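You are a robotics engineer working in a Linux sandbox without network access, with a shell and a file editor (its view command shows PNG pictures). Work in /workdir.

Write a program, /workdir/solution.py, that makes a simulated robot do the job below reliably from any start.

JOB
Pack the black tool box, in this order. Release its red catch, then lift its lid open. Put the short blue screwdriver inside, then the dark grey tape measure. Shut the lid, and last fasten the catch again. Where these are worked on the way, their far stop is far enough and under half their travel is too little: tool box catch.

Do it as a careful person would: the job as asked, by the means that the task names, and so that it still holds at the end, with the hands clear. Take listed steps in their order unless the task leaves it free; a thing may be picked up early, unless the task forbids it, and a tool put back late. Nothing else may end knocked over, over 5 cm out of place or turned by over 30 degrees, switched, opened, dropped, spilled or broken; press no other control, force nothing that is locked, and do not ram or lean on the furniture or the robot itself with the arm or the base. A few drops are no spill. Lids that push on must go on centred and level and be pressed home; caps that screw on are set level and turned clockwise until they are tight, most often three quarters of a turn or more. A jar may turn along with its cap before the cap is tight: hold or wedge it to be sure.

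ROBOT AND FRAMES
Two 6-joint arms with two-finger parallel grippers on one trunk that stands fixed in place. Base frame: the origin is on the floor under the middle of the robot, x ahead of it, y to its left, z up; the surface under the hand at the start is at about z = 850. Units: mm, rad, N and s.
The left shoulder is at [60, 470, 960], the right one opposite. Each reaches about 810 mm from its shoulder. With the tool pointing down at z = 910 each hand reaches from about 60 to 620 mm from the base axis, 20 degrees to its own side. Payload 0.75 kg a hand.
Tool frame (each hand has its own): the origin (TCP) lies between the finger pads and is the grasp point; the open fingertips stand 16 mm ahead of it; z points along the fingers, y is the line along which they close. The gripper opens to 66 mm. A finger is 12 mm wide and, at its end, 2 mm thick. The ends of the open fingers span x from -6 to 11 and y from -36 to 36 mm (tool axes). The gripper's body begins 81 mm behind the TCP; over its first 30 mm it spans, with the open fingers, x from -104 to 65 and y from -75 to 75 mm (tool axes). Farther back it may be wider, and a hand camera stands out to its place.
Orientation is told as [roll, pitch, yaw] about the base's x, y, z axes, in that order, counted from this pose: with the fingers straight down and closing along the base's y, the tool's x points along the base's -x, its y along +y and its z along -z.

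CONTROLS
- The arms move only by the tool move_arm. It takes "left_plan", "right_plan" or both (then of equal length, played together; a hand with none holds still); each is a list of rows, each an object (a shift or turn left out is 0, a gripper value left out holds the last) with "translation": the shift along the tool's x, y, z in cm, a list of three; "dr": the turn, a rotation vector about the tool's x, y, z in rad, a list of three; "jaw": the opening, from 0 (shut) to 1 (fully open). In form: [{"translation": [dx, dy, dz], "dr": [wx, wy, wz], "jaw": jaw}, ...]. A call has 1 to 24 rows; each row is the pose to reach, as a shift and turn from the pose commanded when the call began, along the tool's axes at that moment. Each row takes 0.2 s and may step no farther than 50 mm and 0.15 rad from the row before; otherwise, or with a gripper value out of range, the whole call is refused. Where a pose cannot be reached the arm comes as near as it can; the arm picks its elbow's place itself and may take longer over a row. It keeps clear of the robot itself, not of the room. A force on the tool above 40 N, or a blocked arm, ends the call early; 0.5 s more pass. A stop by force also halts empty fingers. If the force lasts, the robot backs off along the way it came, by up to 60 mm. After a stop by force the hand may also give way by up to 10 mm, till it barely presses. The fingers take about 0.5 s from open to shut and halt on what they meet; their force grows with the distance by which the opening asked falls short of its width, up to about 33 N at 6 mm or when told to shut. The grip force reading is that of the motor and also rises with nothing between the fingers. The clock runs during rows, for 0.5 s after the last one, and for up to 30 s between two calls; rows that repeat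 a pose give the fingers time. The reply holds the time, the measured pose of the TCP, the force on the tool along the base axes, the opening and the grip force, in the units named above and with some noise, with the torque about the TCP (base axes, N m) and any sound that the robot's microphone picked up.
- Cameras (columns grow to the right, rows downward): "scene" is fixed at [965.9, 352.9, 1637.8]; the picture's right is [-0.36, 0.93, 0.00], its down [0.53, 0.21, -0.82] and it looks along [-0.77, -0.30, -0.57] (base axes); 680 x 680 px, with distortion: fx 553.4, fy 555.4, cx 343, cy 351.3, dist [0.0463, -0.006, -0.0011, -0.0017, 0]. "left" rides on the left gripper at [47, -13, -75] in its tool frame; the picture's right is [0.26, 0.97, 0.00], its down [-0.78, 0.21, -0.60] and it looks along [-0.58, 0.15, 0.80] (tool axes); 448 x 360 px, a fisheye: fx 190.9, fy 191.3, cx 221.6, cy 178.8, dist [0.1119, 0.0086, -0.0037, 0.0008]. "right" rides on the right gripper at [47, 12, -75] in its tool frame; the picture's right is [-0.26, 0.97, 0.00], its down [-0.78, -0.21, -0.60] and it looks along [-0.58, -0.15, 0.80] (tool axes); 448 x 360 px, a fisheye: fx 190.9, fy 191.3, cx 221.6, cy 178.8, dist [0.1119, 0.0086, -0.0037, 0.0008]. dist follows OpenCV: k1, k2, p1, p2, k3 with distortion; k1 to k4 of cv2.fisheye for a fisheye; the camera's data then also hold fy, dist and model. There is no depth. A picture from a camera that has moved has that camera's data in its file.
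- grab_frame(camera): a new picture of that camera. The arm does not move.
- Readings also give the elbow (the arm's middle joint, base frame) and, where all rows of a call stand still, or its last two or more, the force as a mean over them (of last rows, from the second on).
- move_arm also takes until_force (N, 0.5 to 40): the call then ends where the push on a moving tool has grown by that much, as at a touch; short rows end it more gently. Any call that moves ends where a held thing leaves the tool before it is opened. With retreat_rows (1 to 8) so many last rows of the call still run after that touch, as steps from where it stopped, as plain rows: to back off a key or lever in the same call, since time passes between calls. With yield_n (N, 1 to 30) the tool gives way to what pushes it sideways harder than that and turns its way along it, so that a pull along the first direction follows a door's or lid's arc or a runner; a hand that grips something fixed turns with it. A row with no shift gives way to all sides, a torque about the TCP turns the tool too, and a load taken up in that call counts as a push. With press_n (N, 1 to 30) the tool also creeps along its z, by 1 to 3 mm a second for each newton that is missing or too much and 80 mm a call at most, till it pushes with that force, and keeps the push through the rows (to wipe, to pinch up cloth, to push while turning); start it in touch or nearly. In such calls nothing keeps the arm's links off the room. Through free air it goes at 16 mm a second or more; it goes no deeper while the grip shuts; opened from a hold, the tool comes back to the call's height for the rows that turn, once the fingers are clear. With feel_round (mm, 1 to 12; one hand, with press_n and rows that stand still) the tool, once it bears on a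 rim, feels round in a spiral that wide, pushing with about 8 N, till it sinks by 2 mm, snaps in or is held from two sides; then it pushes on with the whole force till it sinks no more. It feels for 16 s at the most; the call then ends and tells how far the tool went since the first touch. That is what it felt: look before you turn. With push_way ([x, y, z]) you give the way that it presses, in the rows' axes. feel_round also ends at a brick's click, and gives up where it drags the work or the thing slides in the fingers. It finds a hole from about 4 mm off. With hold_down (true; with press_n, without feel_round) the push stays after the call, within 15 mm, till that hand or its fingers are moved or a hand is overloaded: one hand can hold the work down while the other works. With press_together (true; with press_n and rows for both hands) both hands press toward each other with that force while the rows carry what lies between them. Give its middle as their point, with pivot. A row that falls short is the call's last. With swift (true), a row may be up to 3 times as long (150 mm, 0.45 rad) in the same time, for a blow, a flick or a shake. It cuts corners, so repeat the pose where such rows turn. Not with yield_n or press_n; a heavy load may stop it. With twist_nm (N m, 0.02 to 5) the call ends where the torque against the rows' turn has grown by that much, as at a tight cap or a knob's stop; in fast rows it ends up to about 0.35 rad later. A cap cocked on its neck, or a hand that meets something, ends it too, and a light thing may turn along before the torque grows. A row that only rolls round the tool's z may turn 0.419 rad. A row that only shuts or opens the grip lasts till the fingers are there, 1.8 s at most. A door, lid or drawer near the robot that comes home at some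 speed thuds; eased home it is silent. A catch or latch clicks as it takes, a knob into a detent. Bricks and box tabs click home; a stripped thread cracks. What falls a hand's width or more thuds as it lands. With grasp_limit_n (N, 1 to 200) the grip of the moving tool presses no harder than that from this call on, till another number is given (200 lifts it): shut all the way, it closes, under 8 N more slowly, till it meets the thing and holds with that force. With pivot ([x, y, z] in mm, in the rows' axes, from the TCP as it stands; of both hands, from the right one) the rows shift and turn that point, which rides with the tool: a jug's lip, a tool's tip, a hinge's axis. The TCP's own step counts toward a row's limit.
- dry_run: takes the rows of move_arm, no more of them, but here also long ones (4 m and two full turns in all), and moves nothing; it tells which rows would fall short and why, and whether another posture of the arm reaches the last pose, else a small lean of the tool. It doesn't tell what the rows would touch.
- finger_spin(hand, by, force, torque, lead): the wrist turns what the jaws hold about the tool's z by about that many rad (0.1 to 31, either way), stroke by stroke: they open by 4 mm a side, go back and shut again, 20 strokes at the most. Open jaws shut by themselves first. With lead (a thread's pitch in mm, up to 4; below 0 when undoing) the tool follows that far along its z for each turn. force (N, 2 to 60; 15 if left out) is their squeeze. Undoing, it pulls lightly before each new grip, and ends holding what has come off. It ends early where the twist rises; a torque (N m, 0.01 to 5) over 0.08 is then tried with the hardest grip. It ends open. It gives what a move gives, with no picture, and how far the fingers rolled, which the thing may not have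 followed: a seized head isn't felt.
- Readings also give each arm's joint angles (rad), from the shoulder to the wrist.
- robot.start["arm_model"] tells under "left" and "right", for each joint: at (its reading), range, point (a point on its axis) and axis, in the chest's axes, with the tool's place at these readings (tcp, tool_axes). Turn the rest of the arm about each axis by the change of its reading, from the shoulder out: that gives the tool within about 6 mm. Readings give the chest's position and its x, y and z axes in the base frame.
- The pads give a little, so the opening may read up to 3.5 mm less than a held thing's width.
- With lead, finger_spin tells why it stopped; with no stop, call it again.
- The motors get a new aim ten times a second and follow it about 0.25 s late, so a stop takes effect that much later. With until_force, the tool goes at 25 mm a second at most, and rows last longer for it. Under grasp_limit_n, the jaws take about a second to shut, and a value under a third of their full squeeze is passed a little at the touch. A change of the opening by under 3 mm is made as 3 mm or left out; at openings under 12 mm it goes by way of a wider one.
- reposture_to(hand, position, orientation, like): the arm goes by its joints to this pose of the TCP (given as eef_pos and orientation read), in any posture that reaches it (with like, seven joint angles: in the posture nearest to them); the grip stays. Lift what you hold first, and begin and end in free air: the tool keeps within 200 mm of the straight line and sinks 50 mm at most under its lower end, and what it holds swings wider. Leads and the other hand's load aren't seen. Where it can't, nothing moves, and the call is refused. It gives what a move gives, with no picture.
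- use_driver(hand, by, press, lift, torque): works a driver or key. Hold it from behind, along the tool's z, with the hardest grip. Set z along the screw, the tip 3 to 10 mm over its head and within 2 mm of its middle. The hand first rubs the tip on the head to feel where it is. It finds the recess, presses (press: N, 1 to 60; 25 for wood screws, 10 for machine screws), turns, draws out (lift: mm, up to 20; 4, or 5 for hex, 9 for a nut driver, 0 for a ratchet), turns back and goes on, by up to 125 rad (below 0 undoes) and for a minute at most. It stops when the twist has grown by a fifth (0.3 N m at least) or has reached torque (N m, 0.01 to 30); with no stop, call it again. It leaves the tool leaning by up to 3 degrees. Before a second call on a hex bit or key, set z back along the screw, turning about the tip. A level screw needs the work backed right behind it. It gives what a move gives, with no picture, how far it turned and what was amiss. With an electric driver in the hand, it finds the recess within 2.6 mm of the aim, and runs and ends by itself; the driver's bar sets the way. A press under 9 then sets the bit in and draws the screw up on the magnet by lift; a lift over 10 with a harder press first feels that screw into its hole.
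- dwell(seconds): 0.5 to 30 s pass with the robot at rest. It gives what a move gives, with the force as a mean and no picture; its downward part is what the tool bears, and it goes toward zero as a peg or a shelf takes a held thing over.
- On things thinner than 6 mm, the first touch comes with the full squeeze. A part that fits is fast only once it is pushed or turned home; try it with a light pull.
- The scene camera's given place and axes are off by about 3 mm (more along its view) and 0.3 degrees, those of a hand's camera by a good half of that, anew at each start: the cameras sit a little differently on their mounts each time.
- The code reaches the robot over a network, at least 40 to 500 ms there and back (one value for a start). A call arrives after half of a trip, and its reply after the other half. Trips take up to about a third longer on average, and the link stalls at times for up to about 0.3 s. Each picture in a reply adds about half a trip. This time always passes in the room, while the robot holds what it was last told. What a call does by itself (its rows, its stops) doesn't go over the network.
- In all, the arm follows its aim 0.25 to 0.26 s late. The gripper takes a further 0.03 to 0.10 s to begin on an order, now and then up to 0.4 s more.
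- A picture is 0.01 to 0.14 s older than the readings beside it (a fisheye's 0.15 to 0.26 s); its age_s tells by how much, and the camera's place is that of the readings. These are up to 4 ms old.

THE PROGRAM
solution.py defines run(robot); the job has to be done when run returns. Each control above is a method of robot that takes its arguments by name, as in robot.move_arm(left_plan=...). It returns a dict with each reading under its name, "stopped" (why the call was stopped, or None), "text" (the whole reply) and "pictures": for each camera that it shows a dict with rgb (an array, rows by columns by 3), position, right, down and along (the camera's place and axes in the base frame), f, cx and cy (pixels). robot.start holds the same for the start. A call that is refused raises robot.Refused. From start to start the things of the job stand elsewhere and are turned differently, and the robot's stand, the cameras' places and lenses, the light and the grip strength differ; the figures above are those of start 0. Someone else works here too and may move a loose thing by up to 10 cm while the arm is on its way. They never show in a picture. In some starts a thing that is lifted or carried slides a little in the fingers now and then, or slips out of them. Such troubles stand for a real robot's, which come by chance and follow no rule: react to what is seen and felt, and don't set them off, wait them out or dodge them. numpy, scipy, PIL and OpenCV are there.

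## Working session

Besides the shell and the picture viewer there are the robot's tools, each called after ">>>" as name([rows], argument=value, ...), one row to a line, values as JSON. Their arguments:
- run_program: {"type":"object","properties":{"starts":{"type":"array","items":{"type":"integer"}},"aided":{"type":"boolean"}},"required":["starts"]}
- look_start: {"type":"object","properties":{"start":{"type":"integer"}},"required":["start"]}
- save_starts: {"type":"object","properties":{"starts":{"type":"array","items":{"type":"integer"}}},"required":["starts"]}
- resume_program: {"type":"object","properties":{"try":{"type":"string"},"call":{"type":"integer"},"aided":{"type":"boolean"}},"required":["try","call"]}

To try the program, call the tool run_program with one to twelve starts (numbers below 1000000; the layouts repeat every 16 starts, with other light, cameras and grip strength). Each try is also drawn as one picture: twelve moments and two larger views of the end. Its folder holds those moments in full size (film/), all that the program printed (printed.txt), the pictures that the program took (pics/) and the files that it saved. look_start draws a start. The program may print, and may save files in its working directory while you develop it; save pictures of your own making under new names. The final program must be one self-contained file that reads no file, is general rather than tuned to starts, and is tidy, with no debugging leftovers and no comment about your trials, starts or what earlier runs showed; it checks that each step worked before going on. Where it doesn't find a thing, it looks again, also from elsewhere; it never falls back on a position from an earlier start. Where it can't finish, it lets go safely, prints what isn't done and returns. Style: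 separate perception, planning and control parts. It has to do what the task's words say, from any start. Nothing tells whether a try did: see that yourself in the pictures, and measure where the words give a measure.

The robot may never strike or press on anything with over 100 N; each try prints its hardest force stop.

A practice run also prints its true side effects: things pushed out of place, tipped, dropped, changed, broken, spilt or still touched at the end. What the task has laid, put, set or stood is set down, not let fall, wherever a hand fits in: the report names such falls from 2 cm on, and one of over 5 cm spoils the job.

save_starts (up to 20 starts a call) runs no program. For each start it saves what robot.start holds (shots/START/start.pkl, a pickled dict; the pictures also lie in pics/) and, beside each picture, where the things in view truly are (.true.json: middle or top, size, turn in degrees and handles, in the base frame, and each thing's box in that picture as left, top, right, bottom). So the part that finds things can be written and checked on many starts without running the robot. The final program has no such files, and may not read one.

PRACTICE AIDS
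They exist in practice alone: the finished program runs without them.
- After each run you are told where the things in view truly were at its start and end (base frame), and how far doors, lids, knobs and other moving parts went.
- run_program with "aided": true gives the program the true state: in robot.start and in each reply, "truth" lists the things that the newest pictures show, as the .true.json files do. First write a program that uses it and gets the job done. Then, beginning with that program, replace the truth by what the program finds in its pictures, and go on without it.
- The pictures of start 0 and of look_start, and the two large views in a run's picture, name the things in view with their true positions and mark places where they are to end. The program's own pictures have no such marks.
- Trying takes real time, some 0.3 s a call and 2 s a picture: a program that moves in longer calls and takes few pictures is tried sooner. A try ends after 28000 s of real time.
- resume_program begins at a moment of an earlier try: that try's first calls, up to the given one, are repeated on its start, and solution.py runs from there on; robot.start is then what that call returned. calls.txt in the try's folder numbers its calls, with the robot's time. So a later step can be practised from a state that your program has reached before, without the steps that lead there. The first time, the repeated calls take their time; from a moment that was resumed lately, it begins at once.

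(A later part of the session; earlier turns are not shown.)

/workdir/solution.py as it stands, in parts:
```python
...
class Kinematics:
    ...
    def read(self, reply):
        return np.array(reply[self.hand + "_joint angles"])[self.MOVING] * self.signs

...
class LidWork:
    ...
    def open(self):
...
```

View /workdir/tmp/a.png

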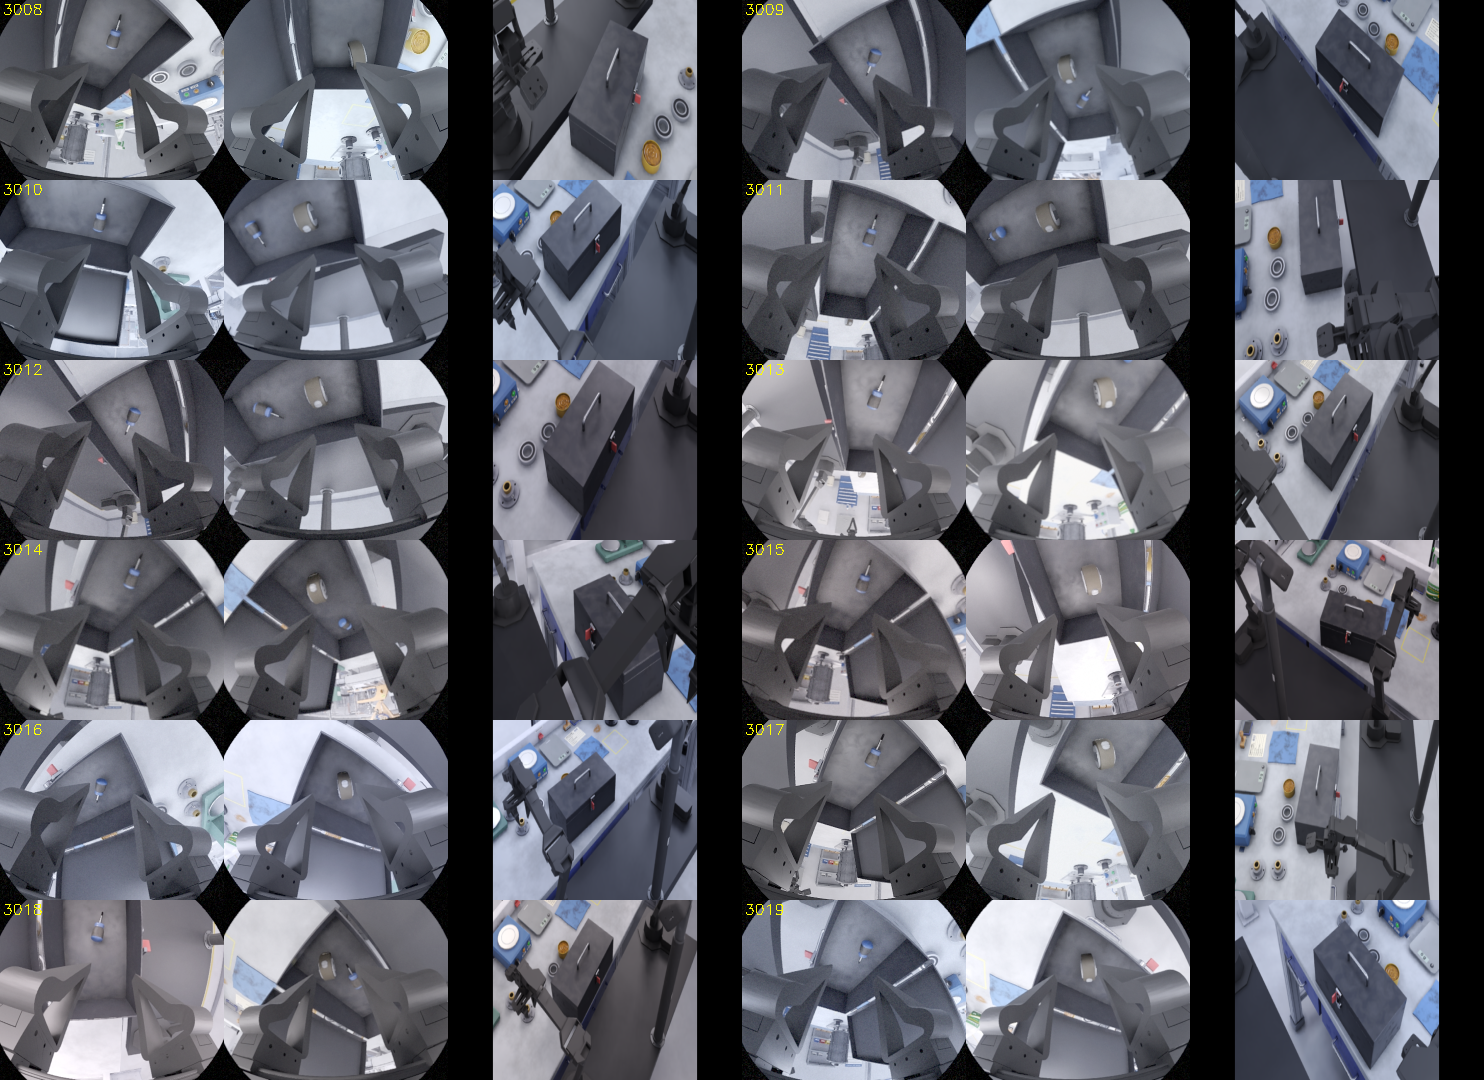

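>>> run_program(starts=[3020,3021,3022,3023,3024,3025,3026,3035,3036,3037,3040,3047])

```text
start 3020: the program ran to its end; ended at 263 s after 111 calls; force stops 0; side effects: none; picture: runs/029_start3020/film.png
truly, at the start (base frame, mm): tool box catch middle [465.0, -96.0, 961.0], turned to 0.0 degrees (shut 0.0, open 70.0); tool box lid middle [354.0, -97.0, 996.0], turned to -0.0 degrees (shut 0.0, open 105.0); stubby screwdriver middle [313.0, 283.0, 866.0], turned -54.0 degrees; tool box middle [350.0, -97.0, 912.0], turned -175.0 degrees; tape measure middle [407.0, -347.0, 883.0], turned -162.0 degrees; press ram middle [720.0, 500.0, 1074.0], slid to -0.0 (shut 0.0, open 42.0); grease tin middle [580.0, -125.0, 869.0], turned -90.0 degrees; press lever middle [741.0, 441.0, 1227.0], turned to -0.0 degrees (shut 0.0, open 95.0)
truly, at the end (base frame, mm): tool box catch middle [463.0, -98.0, 961.0], turned to 0.0 degrees (shut 0.0, open 70.0); tool box lid middle [352.0, -98.0, 996.0], turned to -0.0 degrees (shut 0.0, open 105.0); stubby screwdriver middle [334.0, -36.0, 869.0], turned -87.0 degrees; tool box middle [348.0, -99.0, 912.0], turned -175.0 degrees; tape measure middle [387.0, -186.0, 886.0], turned -117.0 degrees
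truly, parts that move: tool box catch turns from 0 (shut) to 70 (open) degrees: 0 at the start, 0 to 70 on the way, 0 at the end; tool box lid turns from 0 (shut) to 105 (open) degrees: -0 at the start, -0 to 105 on the way, -0 at the end; press ram slides from 0 (shut) to 42 (open) mm: -0 at the start, -0 to -0 on the way, -0 at the end; press lever turns from 0 (shut) to 95 (open) degrees: -0 at the start, -0 to -0 on the way, -0 at the end; bronze bush of cover one slides from 0 (shut) to 14 (open) mm: 0 at the start, 0 to 0 on the way, 0 at the end; bronze bush of cover two slides from 0 (shut) to 14 (open) mm: 0 at the start, 0 to 0 on the way, 0 at the end; right bench drawer slides from 0 (shut) to 380 (open) mm: 0 at the start, 0 to 0 on the way, 0 at the end; heater switch turns from 0 (shut) to 90 (open) degrees: 0 at the start, 0 to 0 on the way, 0 at the end
The tool box is packed and fastened.

start 3021: the program ran to its end; ended at 278 s after 126 calls; force stops 0; side effects: none; picture: runs/029_start3021/film.png
truly, at the start (base frame, mm): tool box catch middle [431.0, -103.0, 961.0], turned to 0.0 degrees (shut 0.0, open 70.0); tool box lid middle [321.0, -88.0, 996.0], turned to -0.0 degrees (shut 0.0, open 105.0); stubby screwdriver middle [310.0, 271.0, 866.0], turned -163.0 degrees; tool box middle [317.0, -88.0, 912.0], turned 177.0 degrees; tape measure middle [268.0, -367.0, 883.0], turned 134.0 degrees; grease tin middle [514.0, -150.0, 869.0], turned -90.0 degrees; ball bearing middle [504.0, -30.0, 859.0], turned -90.0 degrees; press ram middle [720.0, 400.0, 1074.0], slid to -0.0 (shut 0.0, open 42.0); bronze bush of cover one middle [504.0, 220.0, 884.0], slid to 0.0 (shut 0.0, open 14.0)
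truly, at the end (base frame, mm): tool box catch middle [429.0, -99.0, 961.0], turned to 0.0 degrees (shut 0.0, open 70.0); tool box lid middle [319.0, -86.0, 996.0], turned to -0.0 degrees (shut 0.0, open 105.0); stubby screwdriver middle [331.0, -15.0, 862.0], turned -49.0 degrees; tool box middle [315.0, -85.0, 912.0], turned 178.0 degrees; tape measure middle [311.0, -141.0, 886.0], turned 162.0 degrees; press ram middle [720.0, 400.0, 1074.0], slid to -0.0 (shut 0.0, open 42.0); bronze bush of cover one middle [504.0, 220.0, 884.0], slid to 0.0 (shut 0.0, open 14.0)
truly, parts that move: tool box catch turns from 0 (shut) to 70 (open) degrees: 0 at the start, 0 to 70 on the way, 0 at the end; tool box lid turns from 0 (shut) to 105 (open) degrees: -0 at the start, -0 to 105 on the way, -0 at the end; press ram slides from 0 (shut) to 42 (open) mm: -0 at the start, -0 to -0 on the way, -0 at the end; bronze bush of cover one slides from 0 (shut) to 14 (open) mm: 0 at the start, 0 to 0 on the way, 0 at the end; bronze bush of cover two slides from 0 (shut) to 14 (open) mm: 0 at the start, 0 to 0 on the way, 0 at the end; left bench drawer slides from 0 (shut) to 380 (open) mm: 0 at the start, 0 to 0 on the way, 0 at the end; press lever turns from 0 (shut) to 95 (open) degrees: -0 at the start, -0 to -0 on the way, -0 at the end; right bench drawer slides from 0 (shut) to 380 (open) mm: 0 at the start, 0 to 0 on the way, 0 at the end
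The tool box is packed and fastened.

start 3022: the program ran to its end; ended at 273 s after 123 calls; force stops 0; side effects: none; picture: runs/029_start3022/film.png
truly, at the start (base frame, mm): tool box catch middle [284.0, -7.0, 961.0], turned to 0.0 degrees (shut 0.0, open 70.0); tool box lid middle [395.0, -17.0, 996.0], turned to -0.0 degrees (shut 0.0, open 105.0); stubby screwdriver middle [394.0, 294.0, 866.0], turned -37.0 degrees; tool box middle [399.0, -17.0, 912.0], turned 0.0 degrees; tape measure middle [446.0, -339.0, 883.0], turned 112.0 degrees; bronze bush of cover one middle [620.0, 331.0, 884.0], slid to 0.0 (shut 0.0, open 14.0)
truly, at the end (base frame, mm): tool box catch middle [283.0, -16.0, 961.0], turned to 0.0 degrees (shut 0.0, open 70.0); tool box lid middle [394.0, -23.0, 996.0], turned to -0.0 degrees (shut 0.0, open 105.0); tool box middle [398.0, -23.0, 912.0], turned 1.0 degrees
truly, parts that move: tool box catch turns from 0 (shut) to 70 (open) degrees: 0 at the start, 0 to 70 on the way, 0 at the end; tool box lid turns from 0 (shut) to 105 (open) degrees: -0 at the start, -0 to 105 on the way, -0 at the end; bronze bush of cover one slides from 0 (shut) to 14 (open) mm: 0 at the start, 0 to 0 on the way, 0 at the end; bronze bush of cover two slides from 0 (shut) to 14 (open) mm: 0 at the start, 0 to 0 on the way, 0 at the end; heater switch turns from 0 (shut) to 90 (open) degrees: 0 at the start, 0 to 0 on the way, 0 at the end; right bench drawer slides from 0 (shut) to 380 (open) mm: 0 at the start, 0 to 0 on the way, 0 at the end; parts scale tare button slides from 0 (shut) to 2 (open) mm: -0 at the start, -0 to -0 on the way, -0 at the end; left bench drawer slides from 0 (shut) to 380 (open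) mm: 0 at the start, 0 to 0 on the way, 0 at the end
The tool box is packed and fastened.

start 3023: the program ran to its end; ended at 288 s after 130 calls; force stops 0; side effects: none; picture: runs/029_start3023/film.png
truly, at the start (base frame, mm): tool box catch middle [241.0, 59.0, 961.0], turned to 0.0 degrees (shut 0.0, open 70.0); tool box lid middle [352.0, 50.0, 996.0], turned to -0.0 degrees (shut 0.0, open 105.0); stubby screwdriver middle [401.0, 398.0, 866.0], turned -139.0 degrees; tool box middle [356.0, 50.0, 912.0], turned 0.0 degrees; tape measure middle [312.0, -293.0, 883.0], turned 141.0 degrees; ball bearing middle [552.0, 120.0, 859.0], turned -90.0 degrees; bronze bush of cover one middle [552.0, 370.0, 884.0], slid to 0.0 (shut 0.0, open 14.0); ball bearing middle [582.0, 230.0, 859.0], turned -90.0 degrees
truly, at the end (base frame, mm): tool box catch middle [235.0, 56.0, 961.0], turned to 0.0 degrees (shut 0.0, open 70.0); tool box lid middle [346.0, 51.0, 996.0], turned to -0.0 degrees (shut 0.0, open 105.0); tool box middle [350.0, 51.0, 912.0], turned 2.0 degrees; bronze bush of cover one middle [552.0, 370.0, 884.0], slid to 0.0 (shut 0.0, open 14.0); bearing cover middle [552.0, 370.0, 865.0], turned -90.0 degrees
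truly, parts that move: tool box catch turns from 0 (shut) to 70 (open) degrees: 0 at the start, 0 to 70 on the way, 0 at the end; tool box lid turns from 0 (shut) to 105 (open) degrees: -0 at the start, -0 to 105 on the way, -0 at the end; bronze bush of cover one slides from 0 (shut) to 14 (open) mm: 0 at the start, 0 to 0 on the way, 0 at the end; bronze bush of cover two slides from 0 (shut) to 14 (open) mm: 0 at the start, 0 to 0 on the way, 0 at the end; left bench drawer slides from 0 (shut) to 380 (open) mm: 0 at the start, 0 to 0 on the way, 0 at the end; right bench drawer slides from 0 (shut) to 380 (open) mm: 0 at the start, 0 to 0 on the way, 0 at the end; parts scale tare button slides from 0 (shut) to 2 (open) mm: -0 at the start, -0 to -0 on the way, -0 at the end; press ram slides from 0 (shut) to 42 (open) mm: -0 at the start, -0 to -0 on the way, -0 at the end
The tool box is packed and fastened.

start 3024: the program ran to its end; ended at 256 s after 117 calls; force stops 0; side effects: none; picture: runs/029_start3024/film.png
truly, at the start (base frame, mm): tool box catch middle [455.0, -68.0, 961.0], turned to 0.0 degrees (shut 0.0, open 70.0); tool box lid middle [346.0, -89.0, 996.0], turned to -0.0 degrees (shut 0.0, open 105.0); stubby screwdriver middle [274.0, 339.0, 866.0], turned 138.0 degrees; tool box middle [342.0, -90.0, 912.0], turned -165.0 degrees; tape measure middle [317.0, -409.0, 883.0], turned -82.0 degrees; press ram middle [720.0, 500.0, 1074.0], slid to -0.0 (shut 0.0, open 42.0); press lever middle [741.0, 440.0, 1227.0], turned to -0.0 degrees (shut 0.0, open 95.0)
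truly, at the end (base frame, mm): tool box catch middle [455.0, -67.0, 961.0], turned to 0.0 degrees (shut 0.0, open 70.0); tool box lid middle [346.0, -87.0, 996.0], turned to -0.0 degrees (shut 0.0, open 105.0); tool box middle [341.0, -88.0, 912.0], turned -165.0 degrees; press ram middle [720.0, 500.0, 1074.0], slid to -0.0 (shut 0.0, open 42.0); press lever middle [741.0, 440.0, 1227.0], turned to -0.0 degrees (shut 0.0, open 95.0)
truly, parts that move: tool box catch turns from 0 (shut) to 70 (open) degrees: 0 at the start, 0 to 70 on the way, 0 at the end; tool box lid turns from 0 (shut) to 105 (open) degrees: -0 at the start, -0 to 105 on the way, -0 at the end; press ram slides from 0 (shut) to 42 (open) mm: -0 at the start, -0 to -0 on the way, -0 at the end; press lever turns from 0 (shut) to 95 (open) degrees: -0 at the start, -0 to -0 on the way, -0 at the end; bronze bush of cover one slides from 0 (shut) to 14 (open) mm: 0 at the start, 0 to 0 on the way, 0 at the end; right bench drawer slides from 0 (shut) to 380 (open) mm: 0 at the start, 0 to 0 on the way, 0 at the end; parts scale tare button slides from 0 (shut) to 2 (open) mm: -0 at the start, -0 to -0 on the way, -0 at the end; heater switch turns from 0 (shut) to 90 (open) degrees: 0 at the start, 0 to 0 on the way, 0 at the end
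The tool box is packed and fastened.

start 3025: the program ran to its end; ended at 270 s after 120 calls; force stops 0; side effects: none; picture: runs/029_start3025/film.png
truly, at the start (base frame, mm): tool box catch middle [221.0, -52.0, 961.0], turned to 0.0 degrees (shut 0.0, open 70.0); tool box lid middle [332.0, -52.0, 996.0], turned to -0.0 degrees (shut 0.0, open 105.0); stubby screwdriver middle [260.0, 259.0, 866.0], turned -156.0 degrees; tool box middle [336.0, -52.0, 912.0], turned 4.0 degrees; tape measure middle [320.0, -331.0, 883.0], turned 33.0 degrees; press ram middle [720.0, 500.0, 1074.0], slid to -0.0 (shut 0.0, open 42.0); grease tin middle [580.0, -114.0, 869.0], turned -90.0 degrees; press lever middle [741.0, 441.0, 1227.0], turned to -0.0 degrees (shut 0.0, open 95.0)
truly, at the end (base frame, mm): tool box catch middle [223.0, -59.0, 961.0], turned to 0.0 degrees (shut 0.0, open 70.0); tool box lid middle [334.0, -58.0, 996.0], turned to -0.0 degrees (shut 0.0, open 105.0); tool box middle [338.0, -58.0, 912.0], turned 5.0 degrees; press ram middle [720.0, 500.0, 1074.0], slid to -0.0 (shut 0.0, open 42.0); press lever middle [741.0, 441.0, 1227.0], turned to -0.0 degrees (shut 0.0, open 95.0)
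truly, parts that move: tool box catch turns from 0 (shut) to 70 (open) degrees: 0 at the start, 0 to 70 on the way, 0 at the end; tool box lid turns from 0 (shut) to 105 (open) degrees: -0 at the start, -0 to 105 on the way, -0 at the end; press ram slides from 0 (shut) to 42 (open) mm: -0 at the start, -0 to -0 on the way, -0 at the end; press lever turns from 0 (shut) to 95 (open) degrees: -0 at the start, -0 to -0 on the way, -0 at the end; bronze bush of cover one slides from 0 (shut) to 14 (open) mm: 0 at the start, 0 to 0 on the way, 0 at the end; right bench drawer slides from 0 (shut) to 380 (open) mm: 0 at the start, 0 to 0 on the way, 0 at the end; left bench drawer slides from 0 (shut) to 380 (open) mm: 0 at the start, 0 to 0 on the way, 0 at the end; parts scale tare button slides from 0 (shut) to 2 (open) mm: -0 at the start, -0 to -0 on the way, -0 at the end
The tool box is packed and fastened.

start 3026: the program ran to its end; ended at 343 s after 133 calls; force stops 0; side effects: none; picture: runs/029_start3026/film.png
truly, at the start (base frame, mm): tool box catch middle [314.0, -25.0, 961.0], turned to 0.0 degrees (shut 0.0, open 70.0); tool box lid middle [422.0, -52.0, 996.0], turned to -0.0 degrees (shut 0.0, open 105.0); stubby screwdriver middle [461.0, 382.0, 866.0], turned -55.0 degrees; tool box middle [426.0, -53.0, 912.0], turned -9.0 degrees; tape measure middle [328.0, -389.0, 883.0], turned 99.0 degrees
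truly, at the end (base frame, mm): tool box catch middle [316.0, -31.0, 961.0], turned to 0.0 degrees (shut 0.0, open 70.0); tool box lid middle [424.0, -56.0, 996.0], turned to -0.0 degrees (shut 0.0, open 105.0); tool box middle [428.0, -57.0, 912.0], turned -8.0 degrees
truly, parts that move: tool box catch turns from 0 (shut) to 70 (open) degrees: 0 at the start, 0 to 70 on the way, 0 at the end; tool box lid turns from 0 (shut) to 105 (open) degrees: -0 at the start, -0 to 105 on the way, -0 at the end; press ram slides from 0 (shut) to 42 (open) mm: -0 at the start, -0 to -0 on the way, -0 at the end; press lever turns from 0 (shut) to 95 (open) degrees: -0 at the start, -0 to -0 on the way, -0 at the end; left bench drawer slides from 0 (shut) to 380 (open) mm: 0 at the start, 0 to 0 on the way, 0 at the end; heater switch turns from 0 (shut) to 90 (open) degrees: 0 at the start, 0 to 0 on the way, 0 at the end; right bench drawer slides from 0 (shut) to 380 (open) mm: 0 at the start, 0 to 0 on the way, 0 at the end; bronze bush of cover one slides from 0 (shut) to 14 (open) mm: 0 at the start, 0 to 0 on the way, 0 at the end
The tool box is packed and fastened.

start 3035: the program ran to its end; ended at 279 s after 113 calls; force stops 0; side effects: none; picture: runs/029_start3035/film.png
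truly, at the start (base frame, mm): tool box catch middle [373.0, -41.0, 961.0], turned to 0.0 degrees (shut 0.0, open 70.0); tool box lid middle [484.0, -50.0, 996.0], turned to -0.0 degrees (shut 0.0, open 105.0); stubby screwdriver middle [459.0, 262.0, 866.0], turned -23.0 degrees; tool box middle [488.0, -50.0, 912.0], turned 0.0 degrees; tape measure middle [536.0, -304.0, 883.0], turned -4.0 degrees
truly, at the end (base frame, mm): tool box catch middle [372.0, -42.0, 961.0], turned to 0.0 degrees (shut 0.0, open 70.0); tool box lid middle [483.0, -51.0, 996.0], turned to -0.0 degrees (shut 0.0, open 105.0); tool box middle [487.0, -51.0, 912.0], turned 0.0 degrees
truly, parts that move: tool box catch turns from 0 (shut) to 70 (open) degrees: 0 at the start, 0 to 70 on the way, 0 at the end; tool box lid turns from 0 (shut) to 105 (open) degrees: -0 at the start, -0 to 105 on the way, -0 at the end; right bench drawer slides from 0 (shut) to 380 (open) mm: 0 at the start, 0 to 0 on the way, 0 at the end; bronze bush of cover one slides from 0 (shut) to 14 (open) mm: 0 at the start, 0 to 0 on the way, 0 at the end; left bench drawer slides from 0 (shut) to 380 (open) mm: 0 at the start, 0 to 0 on the way, 0 at the end; bronze bush of cover two slides from 0 (shut) to 14 (open) mm: 0 at the start, 0 to 0 on the way, 0 at the end; heater switch turns from 0 (shut) to 90 (open) degrees: 0 at the start, 0 to 0 on the way, 0 at the end; parts scale tare button slides from 0 (shut) to 2 (open) mm: -0 at the start, -0 to -0 on the way, -0 at the end
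The tool box is packed and fastened.

start 3036: the program ran to its end; ended at 255 s after 116 calls; force stops 0; side effects: none; picture: runs/029_start3036/film.png
truly, at the start (base frame, mm): tool box catch middle [465.0, -96.0, 961.0], turned to 0.0 degrees (shut 0.0, open 70.0); tool box lid middle [354.0, -97.0, 996.0], turned to -0.0 degrees (shut 0.0, open 105.0); stubby screwdriver middle [313.0, 283.0, 866.0], turned -54.0 degrees; tool box middle [350.0, -97.0, 912.0], turned -175.0 degrees; tape measure middle [407.0, -347.0, 883.0], turned -162.0 degrees; press ram middle [720.0, 500.0, 1074.0], slid to -0.0 (shut 0.0, open 42.0); press lever middle [741.0, 441.0, 1227.0], turned to -0.0 degrees (shut 0.0, open 95.0)
truly, at the end (base frame, mm): tool box catch middle [465.0, -96.0, 961.0], turned to 0.0 degrees (shut 0.0, open 70.0); tool box lid middle [354.0, -97.0, 996.0], turned to -0.0 degrees (shut 0.0, open 105.0); tool box middle [350.0, -98.0, 912.0], turned -175.0 degrees; tape measure middle [394.0, -184.0, 886.0], turned -116.0 degrees; press ram middle [720.0, 500.0, 1074.0], slid to -0.0 (shut 0.0, open 42.0); press lever middle [741.0, 441.0, 1227.0], turned to -0.0 degrees (shut 0.0, open 95.0)
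truly, parts that move: tool box catch turns from 0 (shut) to 70 (open) degrees: 0 at the start, 0 to 70 on the way, 0 at the end; tool box lid turns from 0 (shut) to 105 (open) degrees: -0 at the start, -0 to 105 on the way, -0 at the end; press ram slides from 0 (shut) to 42 (open) mm: -0 at the start, -0 to -0 on the way, -0 at the end; press lever turns from 0 (shut) to 95 (open) degrees: -0 at the start, -0 to -0 on the way, -0 at the end; bronze bush of cover one slides from 0 (shut) to 14 (open) mm: 0 at the start, 0 to 0 on the way, 0 at the end; bronze bush of cover two slides from 0 (shut) to 14 (open) mm: 0 at the start, 0 to 0 on the way, 0 at the end; right bench drawer slides from 0 (shut) to 380 (open) mm: 0 at the start, 0 to 0 on the way, 0 at the end; parts scale tare button slides from 0 (shut) to 2 (open) mm: -0 at the start, -0 to -0 on the way, -0 at the end
The tool box is packed and fastened.

start 3037: the program ran to its end; ended at 250 s after 112 calls; force stops 0; side effects: none; picture: runs/029_start3037/film.png
truly, at the start (base frame, mm): tool box catch middle [431.0, -103.0, 961.0], turned to 0.0 degrees (shut 0.0, open 70.0); tool box lid middle [321.0, -88.0, 996.0], turned to -0.0 degrees (shut 0.0, open 105.0); stubby screwdriver middle [310.0, 271.0, 866.0], turned -163.0 degrees; tool box middle [317.0, -88.0, 912.0], turned 177.0 degrees; tape measure middle [268.0, -367.0, 883.0], turned 134.0 degrees; grease tin middle [514.0, -150.0, 869.0], turned -90.0 degrees; press ram middle [720.0, 400.0, 1074.0], slid to -0.0 (shut 0.0, open 42.0); bronze bush of cover one middle [504.0, 220.0, 884.0], slid to 0.0 (shut 0.0, open 14.0); ball bearing middle [504.0, -30.0, 859.0], turned -90.0 degrees
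truly, at the end (base frame, mm): tool box catch middle [434.0, -94.0, 961.0], turned to 0.0 degrees (shut 0.0, open 70.0); tool box lid middle [323.0, -83.0, 996.0], turned to -0.0 degrees (shut 0.0, open 105.0); stubby screwdriver middle [306.0, -46.0, 869.0], turned -106.0 degrees; tool box middle [319.0, -83.0, 912.0], turned 178.0 degrees; tape measure middle [317.0, -168.0, 886.0], turned 164.0 degrees; press ram middle [720.0, 400.0, 1074.0], slid to -0.0 (shut 0.0, open 42.0); bronze bush of cover one middle [504.0, 220.0, 884.0], slid to 0.0 (shut 0.0, open 14.0)
truly, parts that move: tool box catch turns from 0 (shut) to 70 (open) degrees: 0 at the start, 0 to 70 on the way, 0 at the end; tool box lid turns from 0 (shut) to 105 (open) degrees: -0 at the start, -0 to 105 on the way, -0 at the end; press ram slides from 0 (shut) to 42 (open) mm: -0 at the start, -0 to -0 on the way, -0 at the end; bronze bush of cover one slides from 0 (shut) to 14 (open) mm: 0 at the start, 0 to 0 on the way, 0 at the end; bronze bush of cover two slides from 0 (shut) to 14 (open) mm: 0 at the start, 0 to 0 on the way, 0 at the end; left bench drawer slides from 0 (shut) to 380 (open) mm: 0 at the start, 0 to 0 on the way, 0 at the end; press lever turns from 0 (shut) to 95 (open) degrees: -0 at the start, -0 to -0 on the way, -0 at the end; right bench drawer slides from 0 (shut) to 380 (open) mm: 0 at the start, 0 to 0 on the way, 0 at the end
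The tool box is packed and fastened.

start 3040: the program ran to its end; ended at 266 s after 113 calls; force stops 0; side effects: none; picture: runs/029_start3040/film.png
truly, at the start (base frame, mm): tool box catch middle [455.0, -68.0, 961.0], turned to 0.0 degrees (shut 0.0, open 70.0); tool box lid middle [346.0, -89.0, 996.0], turned to -0.0 degrees (shut 0.0, open 105.0); stubby screwdriver middle [274.0, 339.0, 866.0], turned 138.0 degrees; tool box middle [342.0, -90.0, 912.0], turned -165.0 degrees; tape measure middle [317.0, -409.0, 883.0], turned -82.0 degrees; press ram middle [720.0, 500.0, 1074.0], slid to -0.0 (shut 0.0, open 42.0); press lever middle [741.0, 441.0, 1227.0], turned to -0.0 degrees (shut 0.0, open 95.0)
truly, at the end (base frame, mm): tool box catch middle [455.0, -69.0, 961.0], turned to 0.0 degrees (shut 0.0, open 70.0); tool box lid middle [346.0, -89.0, 996.0], turned to -0.0 degrees (shut 0.0, open 105.0); tool box middle [342.0, -90.0, 912.0], turned -165.0 degrees
truly, parts that move: tool box catch turns from 0 (shut) to 70 (open) degrees: 0 at the start, 0 to 70 on the way, 0 at the end; tool box lid turns from 0 (shut) to 105 (open) degrees: -0 at the start, -0 to 105 on the way, -0 at the end; press ram slides from 0 (shut) to 42 (open) mm: -0 at the start, -0 to -0 on the way, -0 at the end; press lever turns from 0 (shut) to 95 (open) degrees: -0 at the start, -0 to -0 on the way, -0 at the end; bronze bush of cover one slides from 0 (shut) to 14 (open) mm: 0 at the start, 0 to 0 on the way, 0 at the end; right bench drawer slides from 0 (shut) to 380 (open) mm: 0 at the start, 0 to 0 on the way, 0 at the end; heater switch turns from 0 (shut) to 90 (open) degrees: 0 at the start, 0 to 0 on the way, 0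 at the end; bronze bush of cover two slides from 0 (shut) to 14 (open) mm: 0 at the start, 0 to 0 on the way, 0 at the end
The tool box is packed and fastened.

start 3047: the program ran to its end; ended at 251 s after 117 calls; force stops 0; side effects: none; picture: runs/029_start3047/film.png
truly, at the start (base frame, mm): tool box catch middle [255.0, -137.0, 961.0], turned to 0.0 degrees (shut 0.0, open 70.0); tool box lid middle [365.0, -120.0, 996.0], turned to -0.0 degrees (shut 0.0, open 105.0); stubby screwdriver middle [332.0, 176.0, 866.0], turned 155.0 degrees; tool box middle [369.0, -119.0, 912.0], turned 13.0 degrees; tape measure middle [437.0, -412.0, 883.0], turned -103.0 degrees; press ram middle [720.0, 500.0, 1074.0], slid to -0.0 (shut 0.0, open 42.0); press lever middle [741.0, 440.0, 1227.0], turned to -0.0 degrees (shut 0.0, open 95.0)
truly, at the end (base frame, mm): tool box catch middle [257.0, -140.0, 961.0], turned to 0.0 degrees (shut 0.0, open 70.0); tool box lid middle [367.0, -122.0, 996.0], turned to -0.0 degrees (shut 0.0, open 105.0); stubby screwdriver middle [344.0, -10.0, 869.0], turned 117.0 degrees; tool box middle [371.0, -121.0, 912.0], turned 14.0 degrees; tape measure middle [401.0, -202.0, 886.0], turned -1.0 degrees
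truly, parts that move: tool box catch turns from 0 (shut) to 70 (open) degrees: 0 at the start, 0 to 70 on the way, 0 at the end; tool box lid turns from 0 (shut) to 105 (open) degrees: -0 at the start, -0 to 105 on the way, -0 at the end; press ram slides from 0 (shut) to 42 (open) mm: -0 at the start, -0 to -0 on the way, -0 at the end; press lever turns from 0 (shut) to 95 (open) degrees: -0 at the start, -0 to -0 on the way, -0 at the end; bronze bush of cover one slides from 0 (shut) to 14 (open) mm: 0 at the start, 0 to 0 on the way, 0 at the end; right bench drawer slides from 0 (shut) to 380 (open) mm: 0 at the start, 0 to 0 on the way, 0 at the end; parts scale tare button slides from 0 (shut) to 2 (open) mm: -0 at the start, -0 to -0 on the way, -0 at the end; left bench drawer slides from 0 (shut) to 380 (open) mm: 0 at the start, 0 to 0 on the way, 0 at the end
The tool box is packed and fastened.
```

```bash
cd /workdir/dev; python ver.py '029_*'; cat ../runs/029_*/printed.txt | sort | uniq -c; ls ../runs/029_start3026; sed -n 50,115p ../runs/029_start3026/calls.txt | cut -c1-220
```

```text
     12 The tool box is packed and fastened.
calls.txt
film
film.png
pics
printed.txt
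solution.py
50 128.6 s grab_frame
51 134.2 s move_arm
52 134.6 s grab_frame
53 140.4 s move_arm
54 140.8 s grab_frame
55 143.2 s move_arm
56 143.6 s grab_frame
57 144.8 s grab_frame
58 150.9 s move_arm
59 154.6 s move_arm
60 155.1 s grab_frame
61 157.6 s move_arm
62 158.0 s grab_frame
63 160.9 s move_arm
64 162.9 s move_arm
65 167.1 s move_arm
66 171.3 s move_arm
67 171.8 s grab_frame
68 177.3 s move_arm
69 179.0 s move_arm
70 182.5 s move_arm
71 182.9 s grab_frame
72 187.5 s move_arm
73 189.7 s move_arm
74 190.1 s grab_frame
75 196.1 s move_arm
76 196.4 s grab_frame
77 198.9 s move_arm
78 199.4 s grab_frame
79 202.7 s move_arm
80 204.0 s move_arm
81 206.0 s move_arm
82 209.7 s move_arm
83 213.6 s move_arm
84 217.2 s move_arm
85 217.6 s grab_frame
86 222.6 s move_arm
87 224.9 s move_arm
88 228.0 s move_arm
89 228.4 s grab_frame
90 232.9 s move_arm
91 236.4 s move_arm
92 240.7 s move_arm
93 244.2 s move_arm
94 244.7 s grab_frame
95 247.7 s move_arm
96 249.1 s move_arm
97 250.6 s move_arm
98 251.9 s move_arm
99 256.9 s move_arm
100 261.8 s move_arm
101 263.1 s move_arm
102 267.7 s move_arm
103 268.1 s grab_frame
104 270.8 s move_arm
105 273.1 s move_arm
106 274.9 s move_arm
107 276.8 s move_arm
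108 279.3 s move_arm
109 282.4 s move_arm
110 286.1 s move_arm
111 289.8 s move_arm
112 292.9 s move_arm
113 295.7 s move_arm
114 298.2 s move_arm
115 298.6 s grab_frame
```

View /workdir/tmp/a.png

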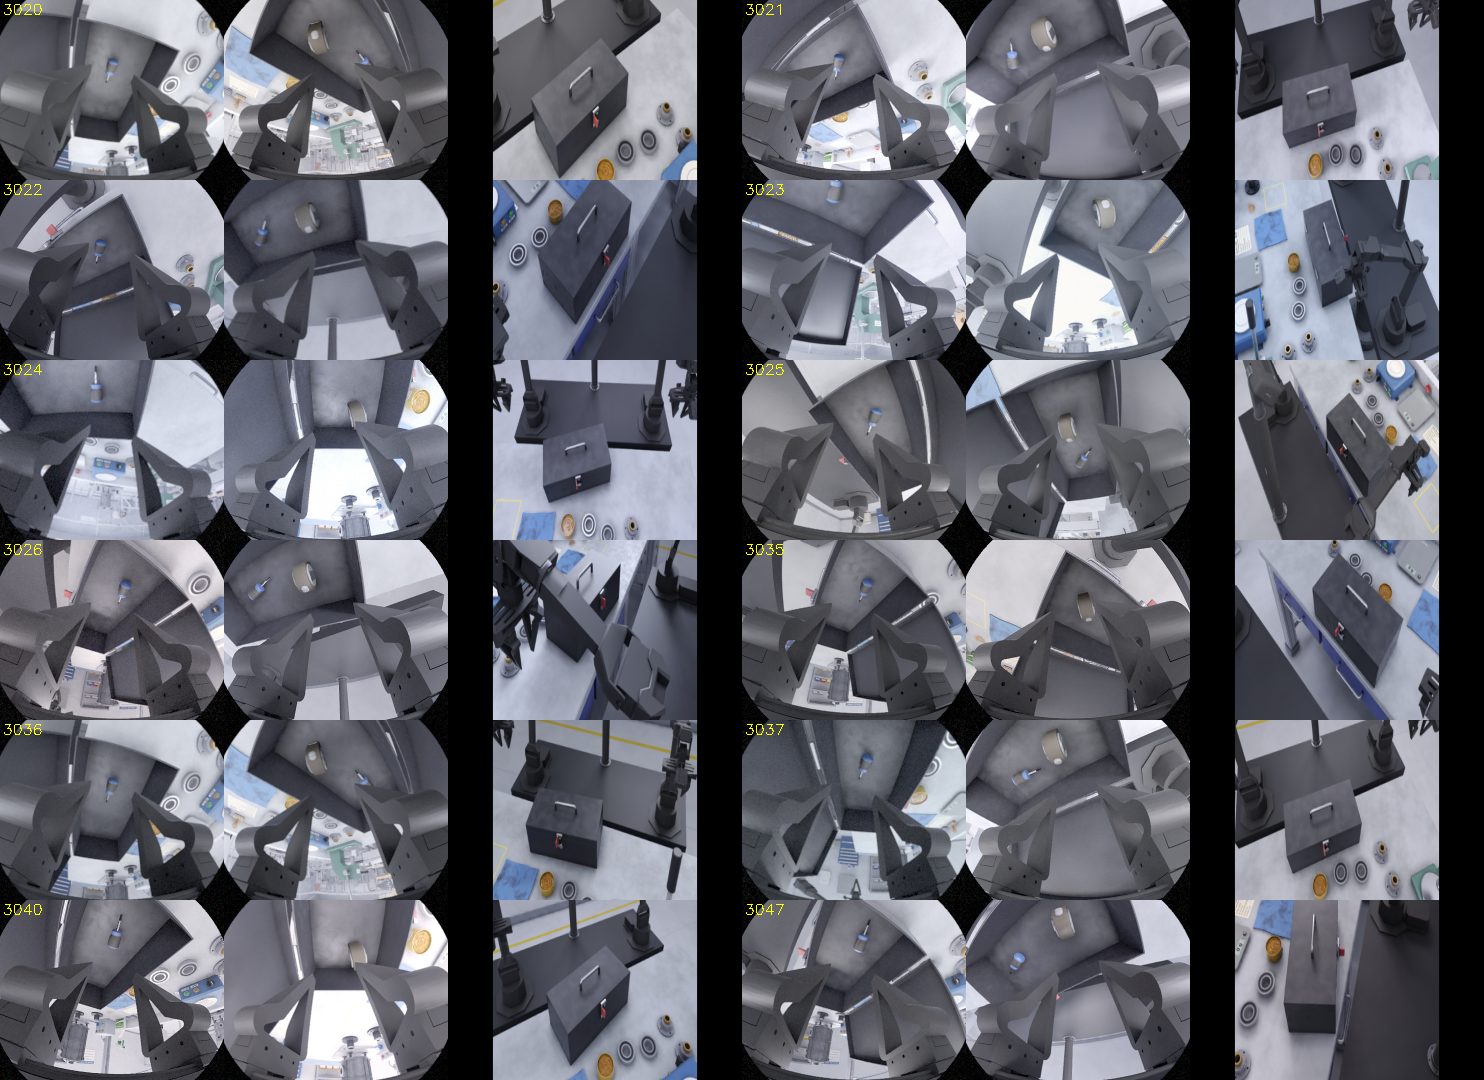

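```bash
cd /workdir/dev; cat > g2.py <<'E'
import sys,glob,json,itertools,os,numpy as np
for d in sorted(glob.glob('/workdir/runs/02[89]_*')):
    ps=sorted(glob.glob(d+'/pics/*.png'))[3:]
    out=[]
    for k,g in itertools.groupby(ps,lambda p:p.split('_')[-1]):
        g=list(g); out.append(f"{k[0]}{len(g)}@{int(os.path.basename(g[0])[:3])}")
    print(d[-4:],' '.join(out))
E
python g2.py
```

```text
3008 s1@2 l3@5 r8@14 l1@52 r2@61 l5@77 r6@97 l2@124 r3@142
3009 s1@3 l3@5 r4@14 l2@29 r1@42 l7@50 r5@87 l1@109 r3@118 l2@140
3010 s1@2 l2@5 r4@11 l2@25 r1@36 l7@43 r5@83 l1@107 r3@114 l2@136
3011 s1@4 l3@7 r3@16 l3@25 r1@40 l7@46 r5@84 l1@107 r2@116 l3@132
3012 s1@2 l3@5 r4@14 l2@29 r1@41 l7@47 r5@85 l1@109 r3@117 l2@138
3013 s1@2 l3@4 r4@13 l2@28 r1@38 l7@48 r5@89 l1@111 r3@118 l2@140
3014 s2@3 l3@11 r4@20 l2@33 r1@43 l7@50 r5@86 l1@106 r3@114 l2@134
3015 s1@2 l3@5 r7@14 l7@43 r5@79 l1@100 r5@110
3016 s1@3 l3@5 r3@15 l4@24 r2@45 l5@65 r6@85 l5@113
3017 s1@3 l3@5 r3@15 l4@24 r2@43 l8@61 r6@97 l5@125
3018 s1@3 l3@5 r3@14 l4@23 r2@44 l5@62 r6@85 l5@113
3019 s1@3 l2@6 r4@12 l2@26 r1@36 l7@45 r5@82 l1@103 r3@112 l2@134
3020 s1@2 l3@5 r7@14 l7@43 r5@79 l1@100 r5@107
3021 s1@2 l3@4 r7@14 l10@42 r5@94 l1@116 r5@123
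3022 s1@3 l3@5 r4@14 l2@29 r1@43 l7@49 r5@85 l1@108 r3@117 l2@139
3023 s1@3 l3@5 r3@14 l4@23 r2@45 l8@64 r6@94 l5@125
3024 s1@2 l3@4 r8@13 l1@44 r2@52 l5@69 r6@89 l2@118 r3@135
3025 s1@2 l3@4 r4@13 l2@28 r1@40 l7@51 r5@89 l1@111 r3@119 l2@141
3026 s2@3 l2@13 r4@20 l2@34 r1@45 l10@54 r5@97 l1@121 r3@132 l2@153
3035 s1@3 l2@6 r4@12 l2@26 r1@37 l7@44 r5@81 l1@102 r3@110 l2@131
3036 s1@2 l3@5 r7@14 l7@50 r5@89 l1@110 r5@117
3037 s1@2 l3@5 r7@14 l7@42 r5@78 l1@99 r5@107
3040 s1@2 l3@5 r6@14 l1@38 r2@48 l5@65 r6@86 l2@114 r3@130
3047 s1@3 l3@6 r7@15 l7@42 r5@79 l1@106 r5@115
```

```bash
cd /workdir/dev; cat > g3.py <<'E'
import sys,glob,json,itertools,os,numpy as np,cv2
rows=[]
for s,lo,hi in ((3017,61,96),(3021,48,93),(3023,64,93),(3026,60,96)):
    d=glob.glob(f'/workdir/runs/02[89]_start{s}')[0]
    ps=[p for p in sorted(glob.glob(d+'/pics/*left.png')) if lo<=int(os.path.basename(p)[:3])<=hi][-8:]
    ims=[]
    for p in ps:
        i=cv2.imread(p); i=cv2.resize((255*(i/255.)**.6).astype(np.uint8),(224,180),interpolation=cv2.INTER_AREA)
        cv2.putText(i,f"{s} {os.path.basename(p)[:3]}",(2,14),0,.5,(0,255,255),1); ims.append(i)
    while len(ims)<8: ims.append(0*ims[0])
    rows.append(np.hstack(ims))
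cv2.imwrite('/workdir/tmp/a.png',np.vstack(rows))
E
python g3.py
```

```text
(no output)
```

View /workdir/tmp/a.png

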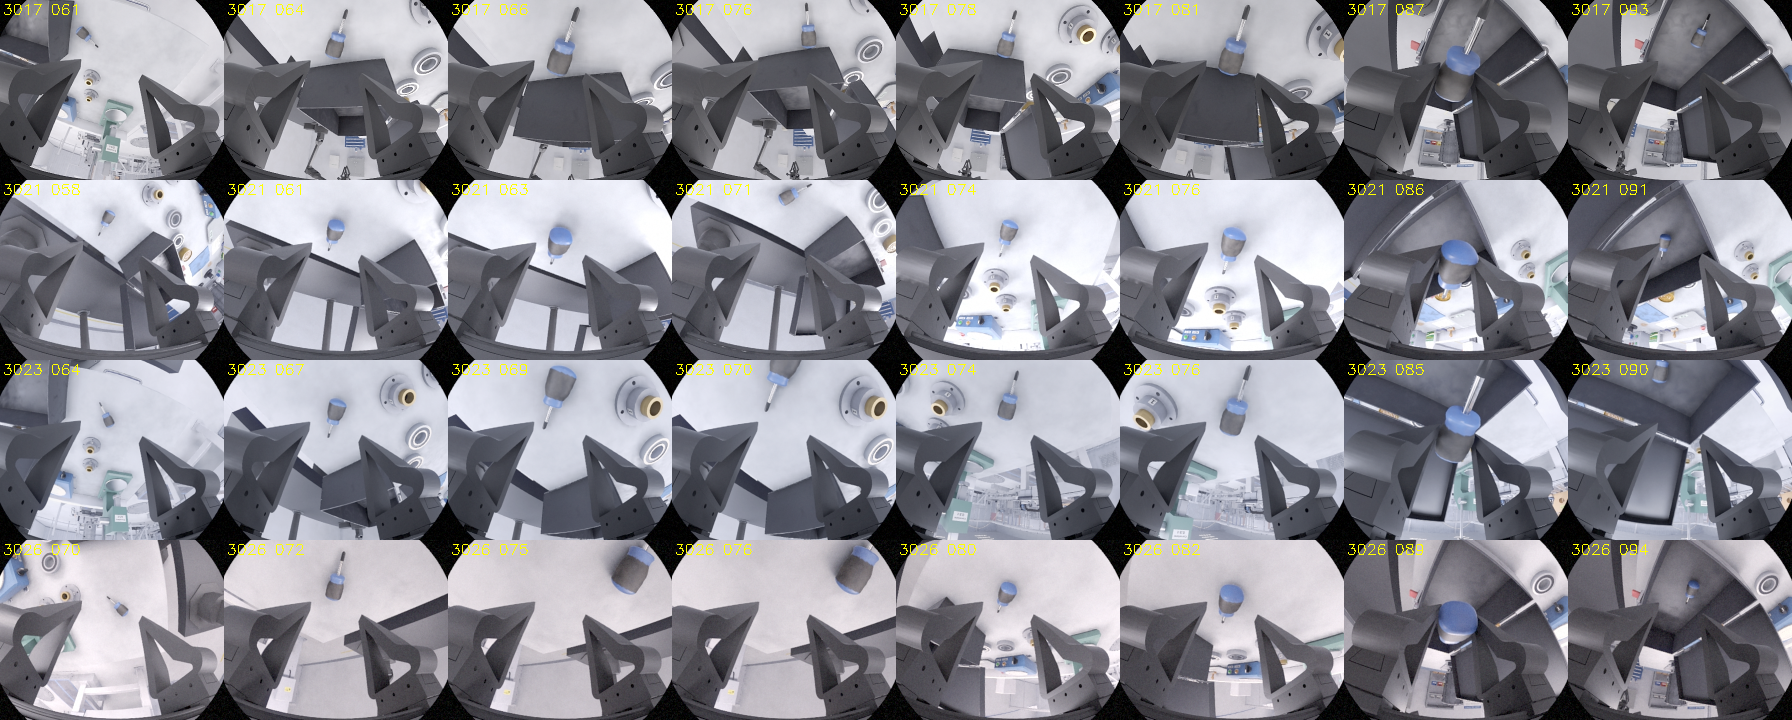

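```bash
cd /workdir/runs; for s in 028_start3017 029_start3021 029_start3037; do echo $s; cat $s/pics/*left.json | head -c 0; ls $s/pics | sed -n 20,30p | tr '\n' ' '; echo; done; echo; sed -n 52,72p 028_start3017/calls.txt | tr '\n' ';'; echo; echo; sed -n 46,68p 029_start3021/calls.txt | tr '\n' ';'; echo; python - <<'E'
import json,glob
for s,ks in (('028_start3017',(64,66,76,78,81)),('029_start3021',(61,63,71,74,76))):
    for k in ks:
        j=json.load(open(f'/workdir/runs/{s}/pics/{k:03d}_left.json')); print(s,k,[round(x) for x in j['position']],[round(x,2) for x in j['along']])
E
cmp /workdir/solution.py /workdir/runs/029_start3047/solution.py && echo same; wc -l /workdir/solution.py
```

```text
028_start3017
020_right.png 024_left.json 024_left.png 026_left.json 026_left.png 034_left.json 034_left.png 037_left.json 037_left.png 043_right.json 043_right.png 
029_start3021
019_right.png 023_right.json 023_right.png 025_right.json 025_right.png 033_right.json 033_right.png 036_right.json 036_right.png 042_left.json 042_left.png 
029_start3037
019_right.png 023_right.json 023_right.png 025_right.json 025_right.png 033_right.json 033_right.png 036_right.json 036_right.png 042_left.json 042_left.png 

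52 116.0 s move_arm;53 117.3 s move_arm;54 118.4 s move_arm;55 120.1 s move_arm;56 122.7 s move_arm;57 124.6 s move_arm;58 126.9 s move_arm;59 127.2 s grab_frame;60 130.5 s move_arm;61 130.8 s grab_frame;62 133.3 s move_arm;63 133.5 s grab_frame;64 136.4 s move_arm;65 138.1 s move_arm;66 142.3 s move_arm;67 146.4 s move_arm;68 146.7 s grab_frame;69 151.8 s move_arm;70 153.3 s move_arm;71 155.9 s move_arm;72 159.3 s move_arm;

46 101.0 s move_arm;47 101.2 s grab_frame;48 103.6 s move_arm;49 103.8 s grab_frame;50 106.6 s move_arm;51 108.2 s move_arm;52 111.7 s move_arm;53 113.4 s move_arm;54 115.6 s move_arm;55 115.8 s grab_frame;56 123.6 s move_arm;57 123.7 s grab_frame;58 125.9 s move_arm;59 126.0 s grab_frame;60 128.8 s move_arm;61 129.9 s move_arm;62 130.9 s move_arm;63 132.0 s move_arm;64 133.7 s move_arm;65 137.5 s move_arm;66 142.1 s move_arm;67 142.2 s grab_frame;68 147.2 s move_arm;
028_start3017 64 [489, 365, 1038] [-0.33, -0.76, -0.55]
028_start3017 66 [479, 353, 980] [-0.33, -0.76, -0.56]
028_start3017 76 [485, 357, 1076] [-0.33, -0.77, -0.56]
028_start3017 78 [495, 362, 1047] [0.04, -0.83, -0.55]
028_start3017 81 [492, 339, 978] [0.03, -0.83, -0.56]
029_start3021 61 [438, 322, 1036] [-0.75, -0.4, -0.53]
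029_start3021 63 [420, 317, 978] [-0.74, -0.41, -0.53]
029_start3021 71 [429, 314, 1144] [-0.74, -0.4, -0.54]
029_start3021 74 [310, 296, 1067] [0.58, -0.15, -0.8]
029_start3021 76 [310, 300, 1001] [0.57, -0.18, -0.8]
same
1964 /workdir/solution.py
```

```bash
cd /workdir; python - <<'E'
import ast,re
s=open('solution.py').read(); t=ast.parse(s)
names=set()
for n in ast.walk(t):
    if isinstance(n,(ast.FunctionDef,ast.ClassDef)): names.add(n.name)
for n in t.body:
    if isinstance(n,ast.Assign):
        for x in ast.walk(n.targets[0]):
            if isinstance(x,ast.Name): names.add(x.id)
    if isinstance(n,(ast.Import,ast.ImportFrom)):
        for a in n.names: names.add(a.asname or a.name)
print('used once:',[n for n in names if len(re.findall(r'\b'+n+r'\b',s))<2])
E
grep -n -i "trial\|debug\|layout\|todo\|truth\|start [0-9]\|\.json\|\.pkl" solution.py; grep -n "print(" solution.py
```

```text
used once: ['run']
1428:                print(f"While standing clear: {trouble}.")
1747:            print(f"The {item.name} slipped into the box and couldn't be set down anew.")
1941:            print(f"While trying to {name}: {trouble}.")
1964:    print(f"Not done: {undone}." if undone else "The tool box is packed and fastened.")
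```

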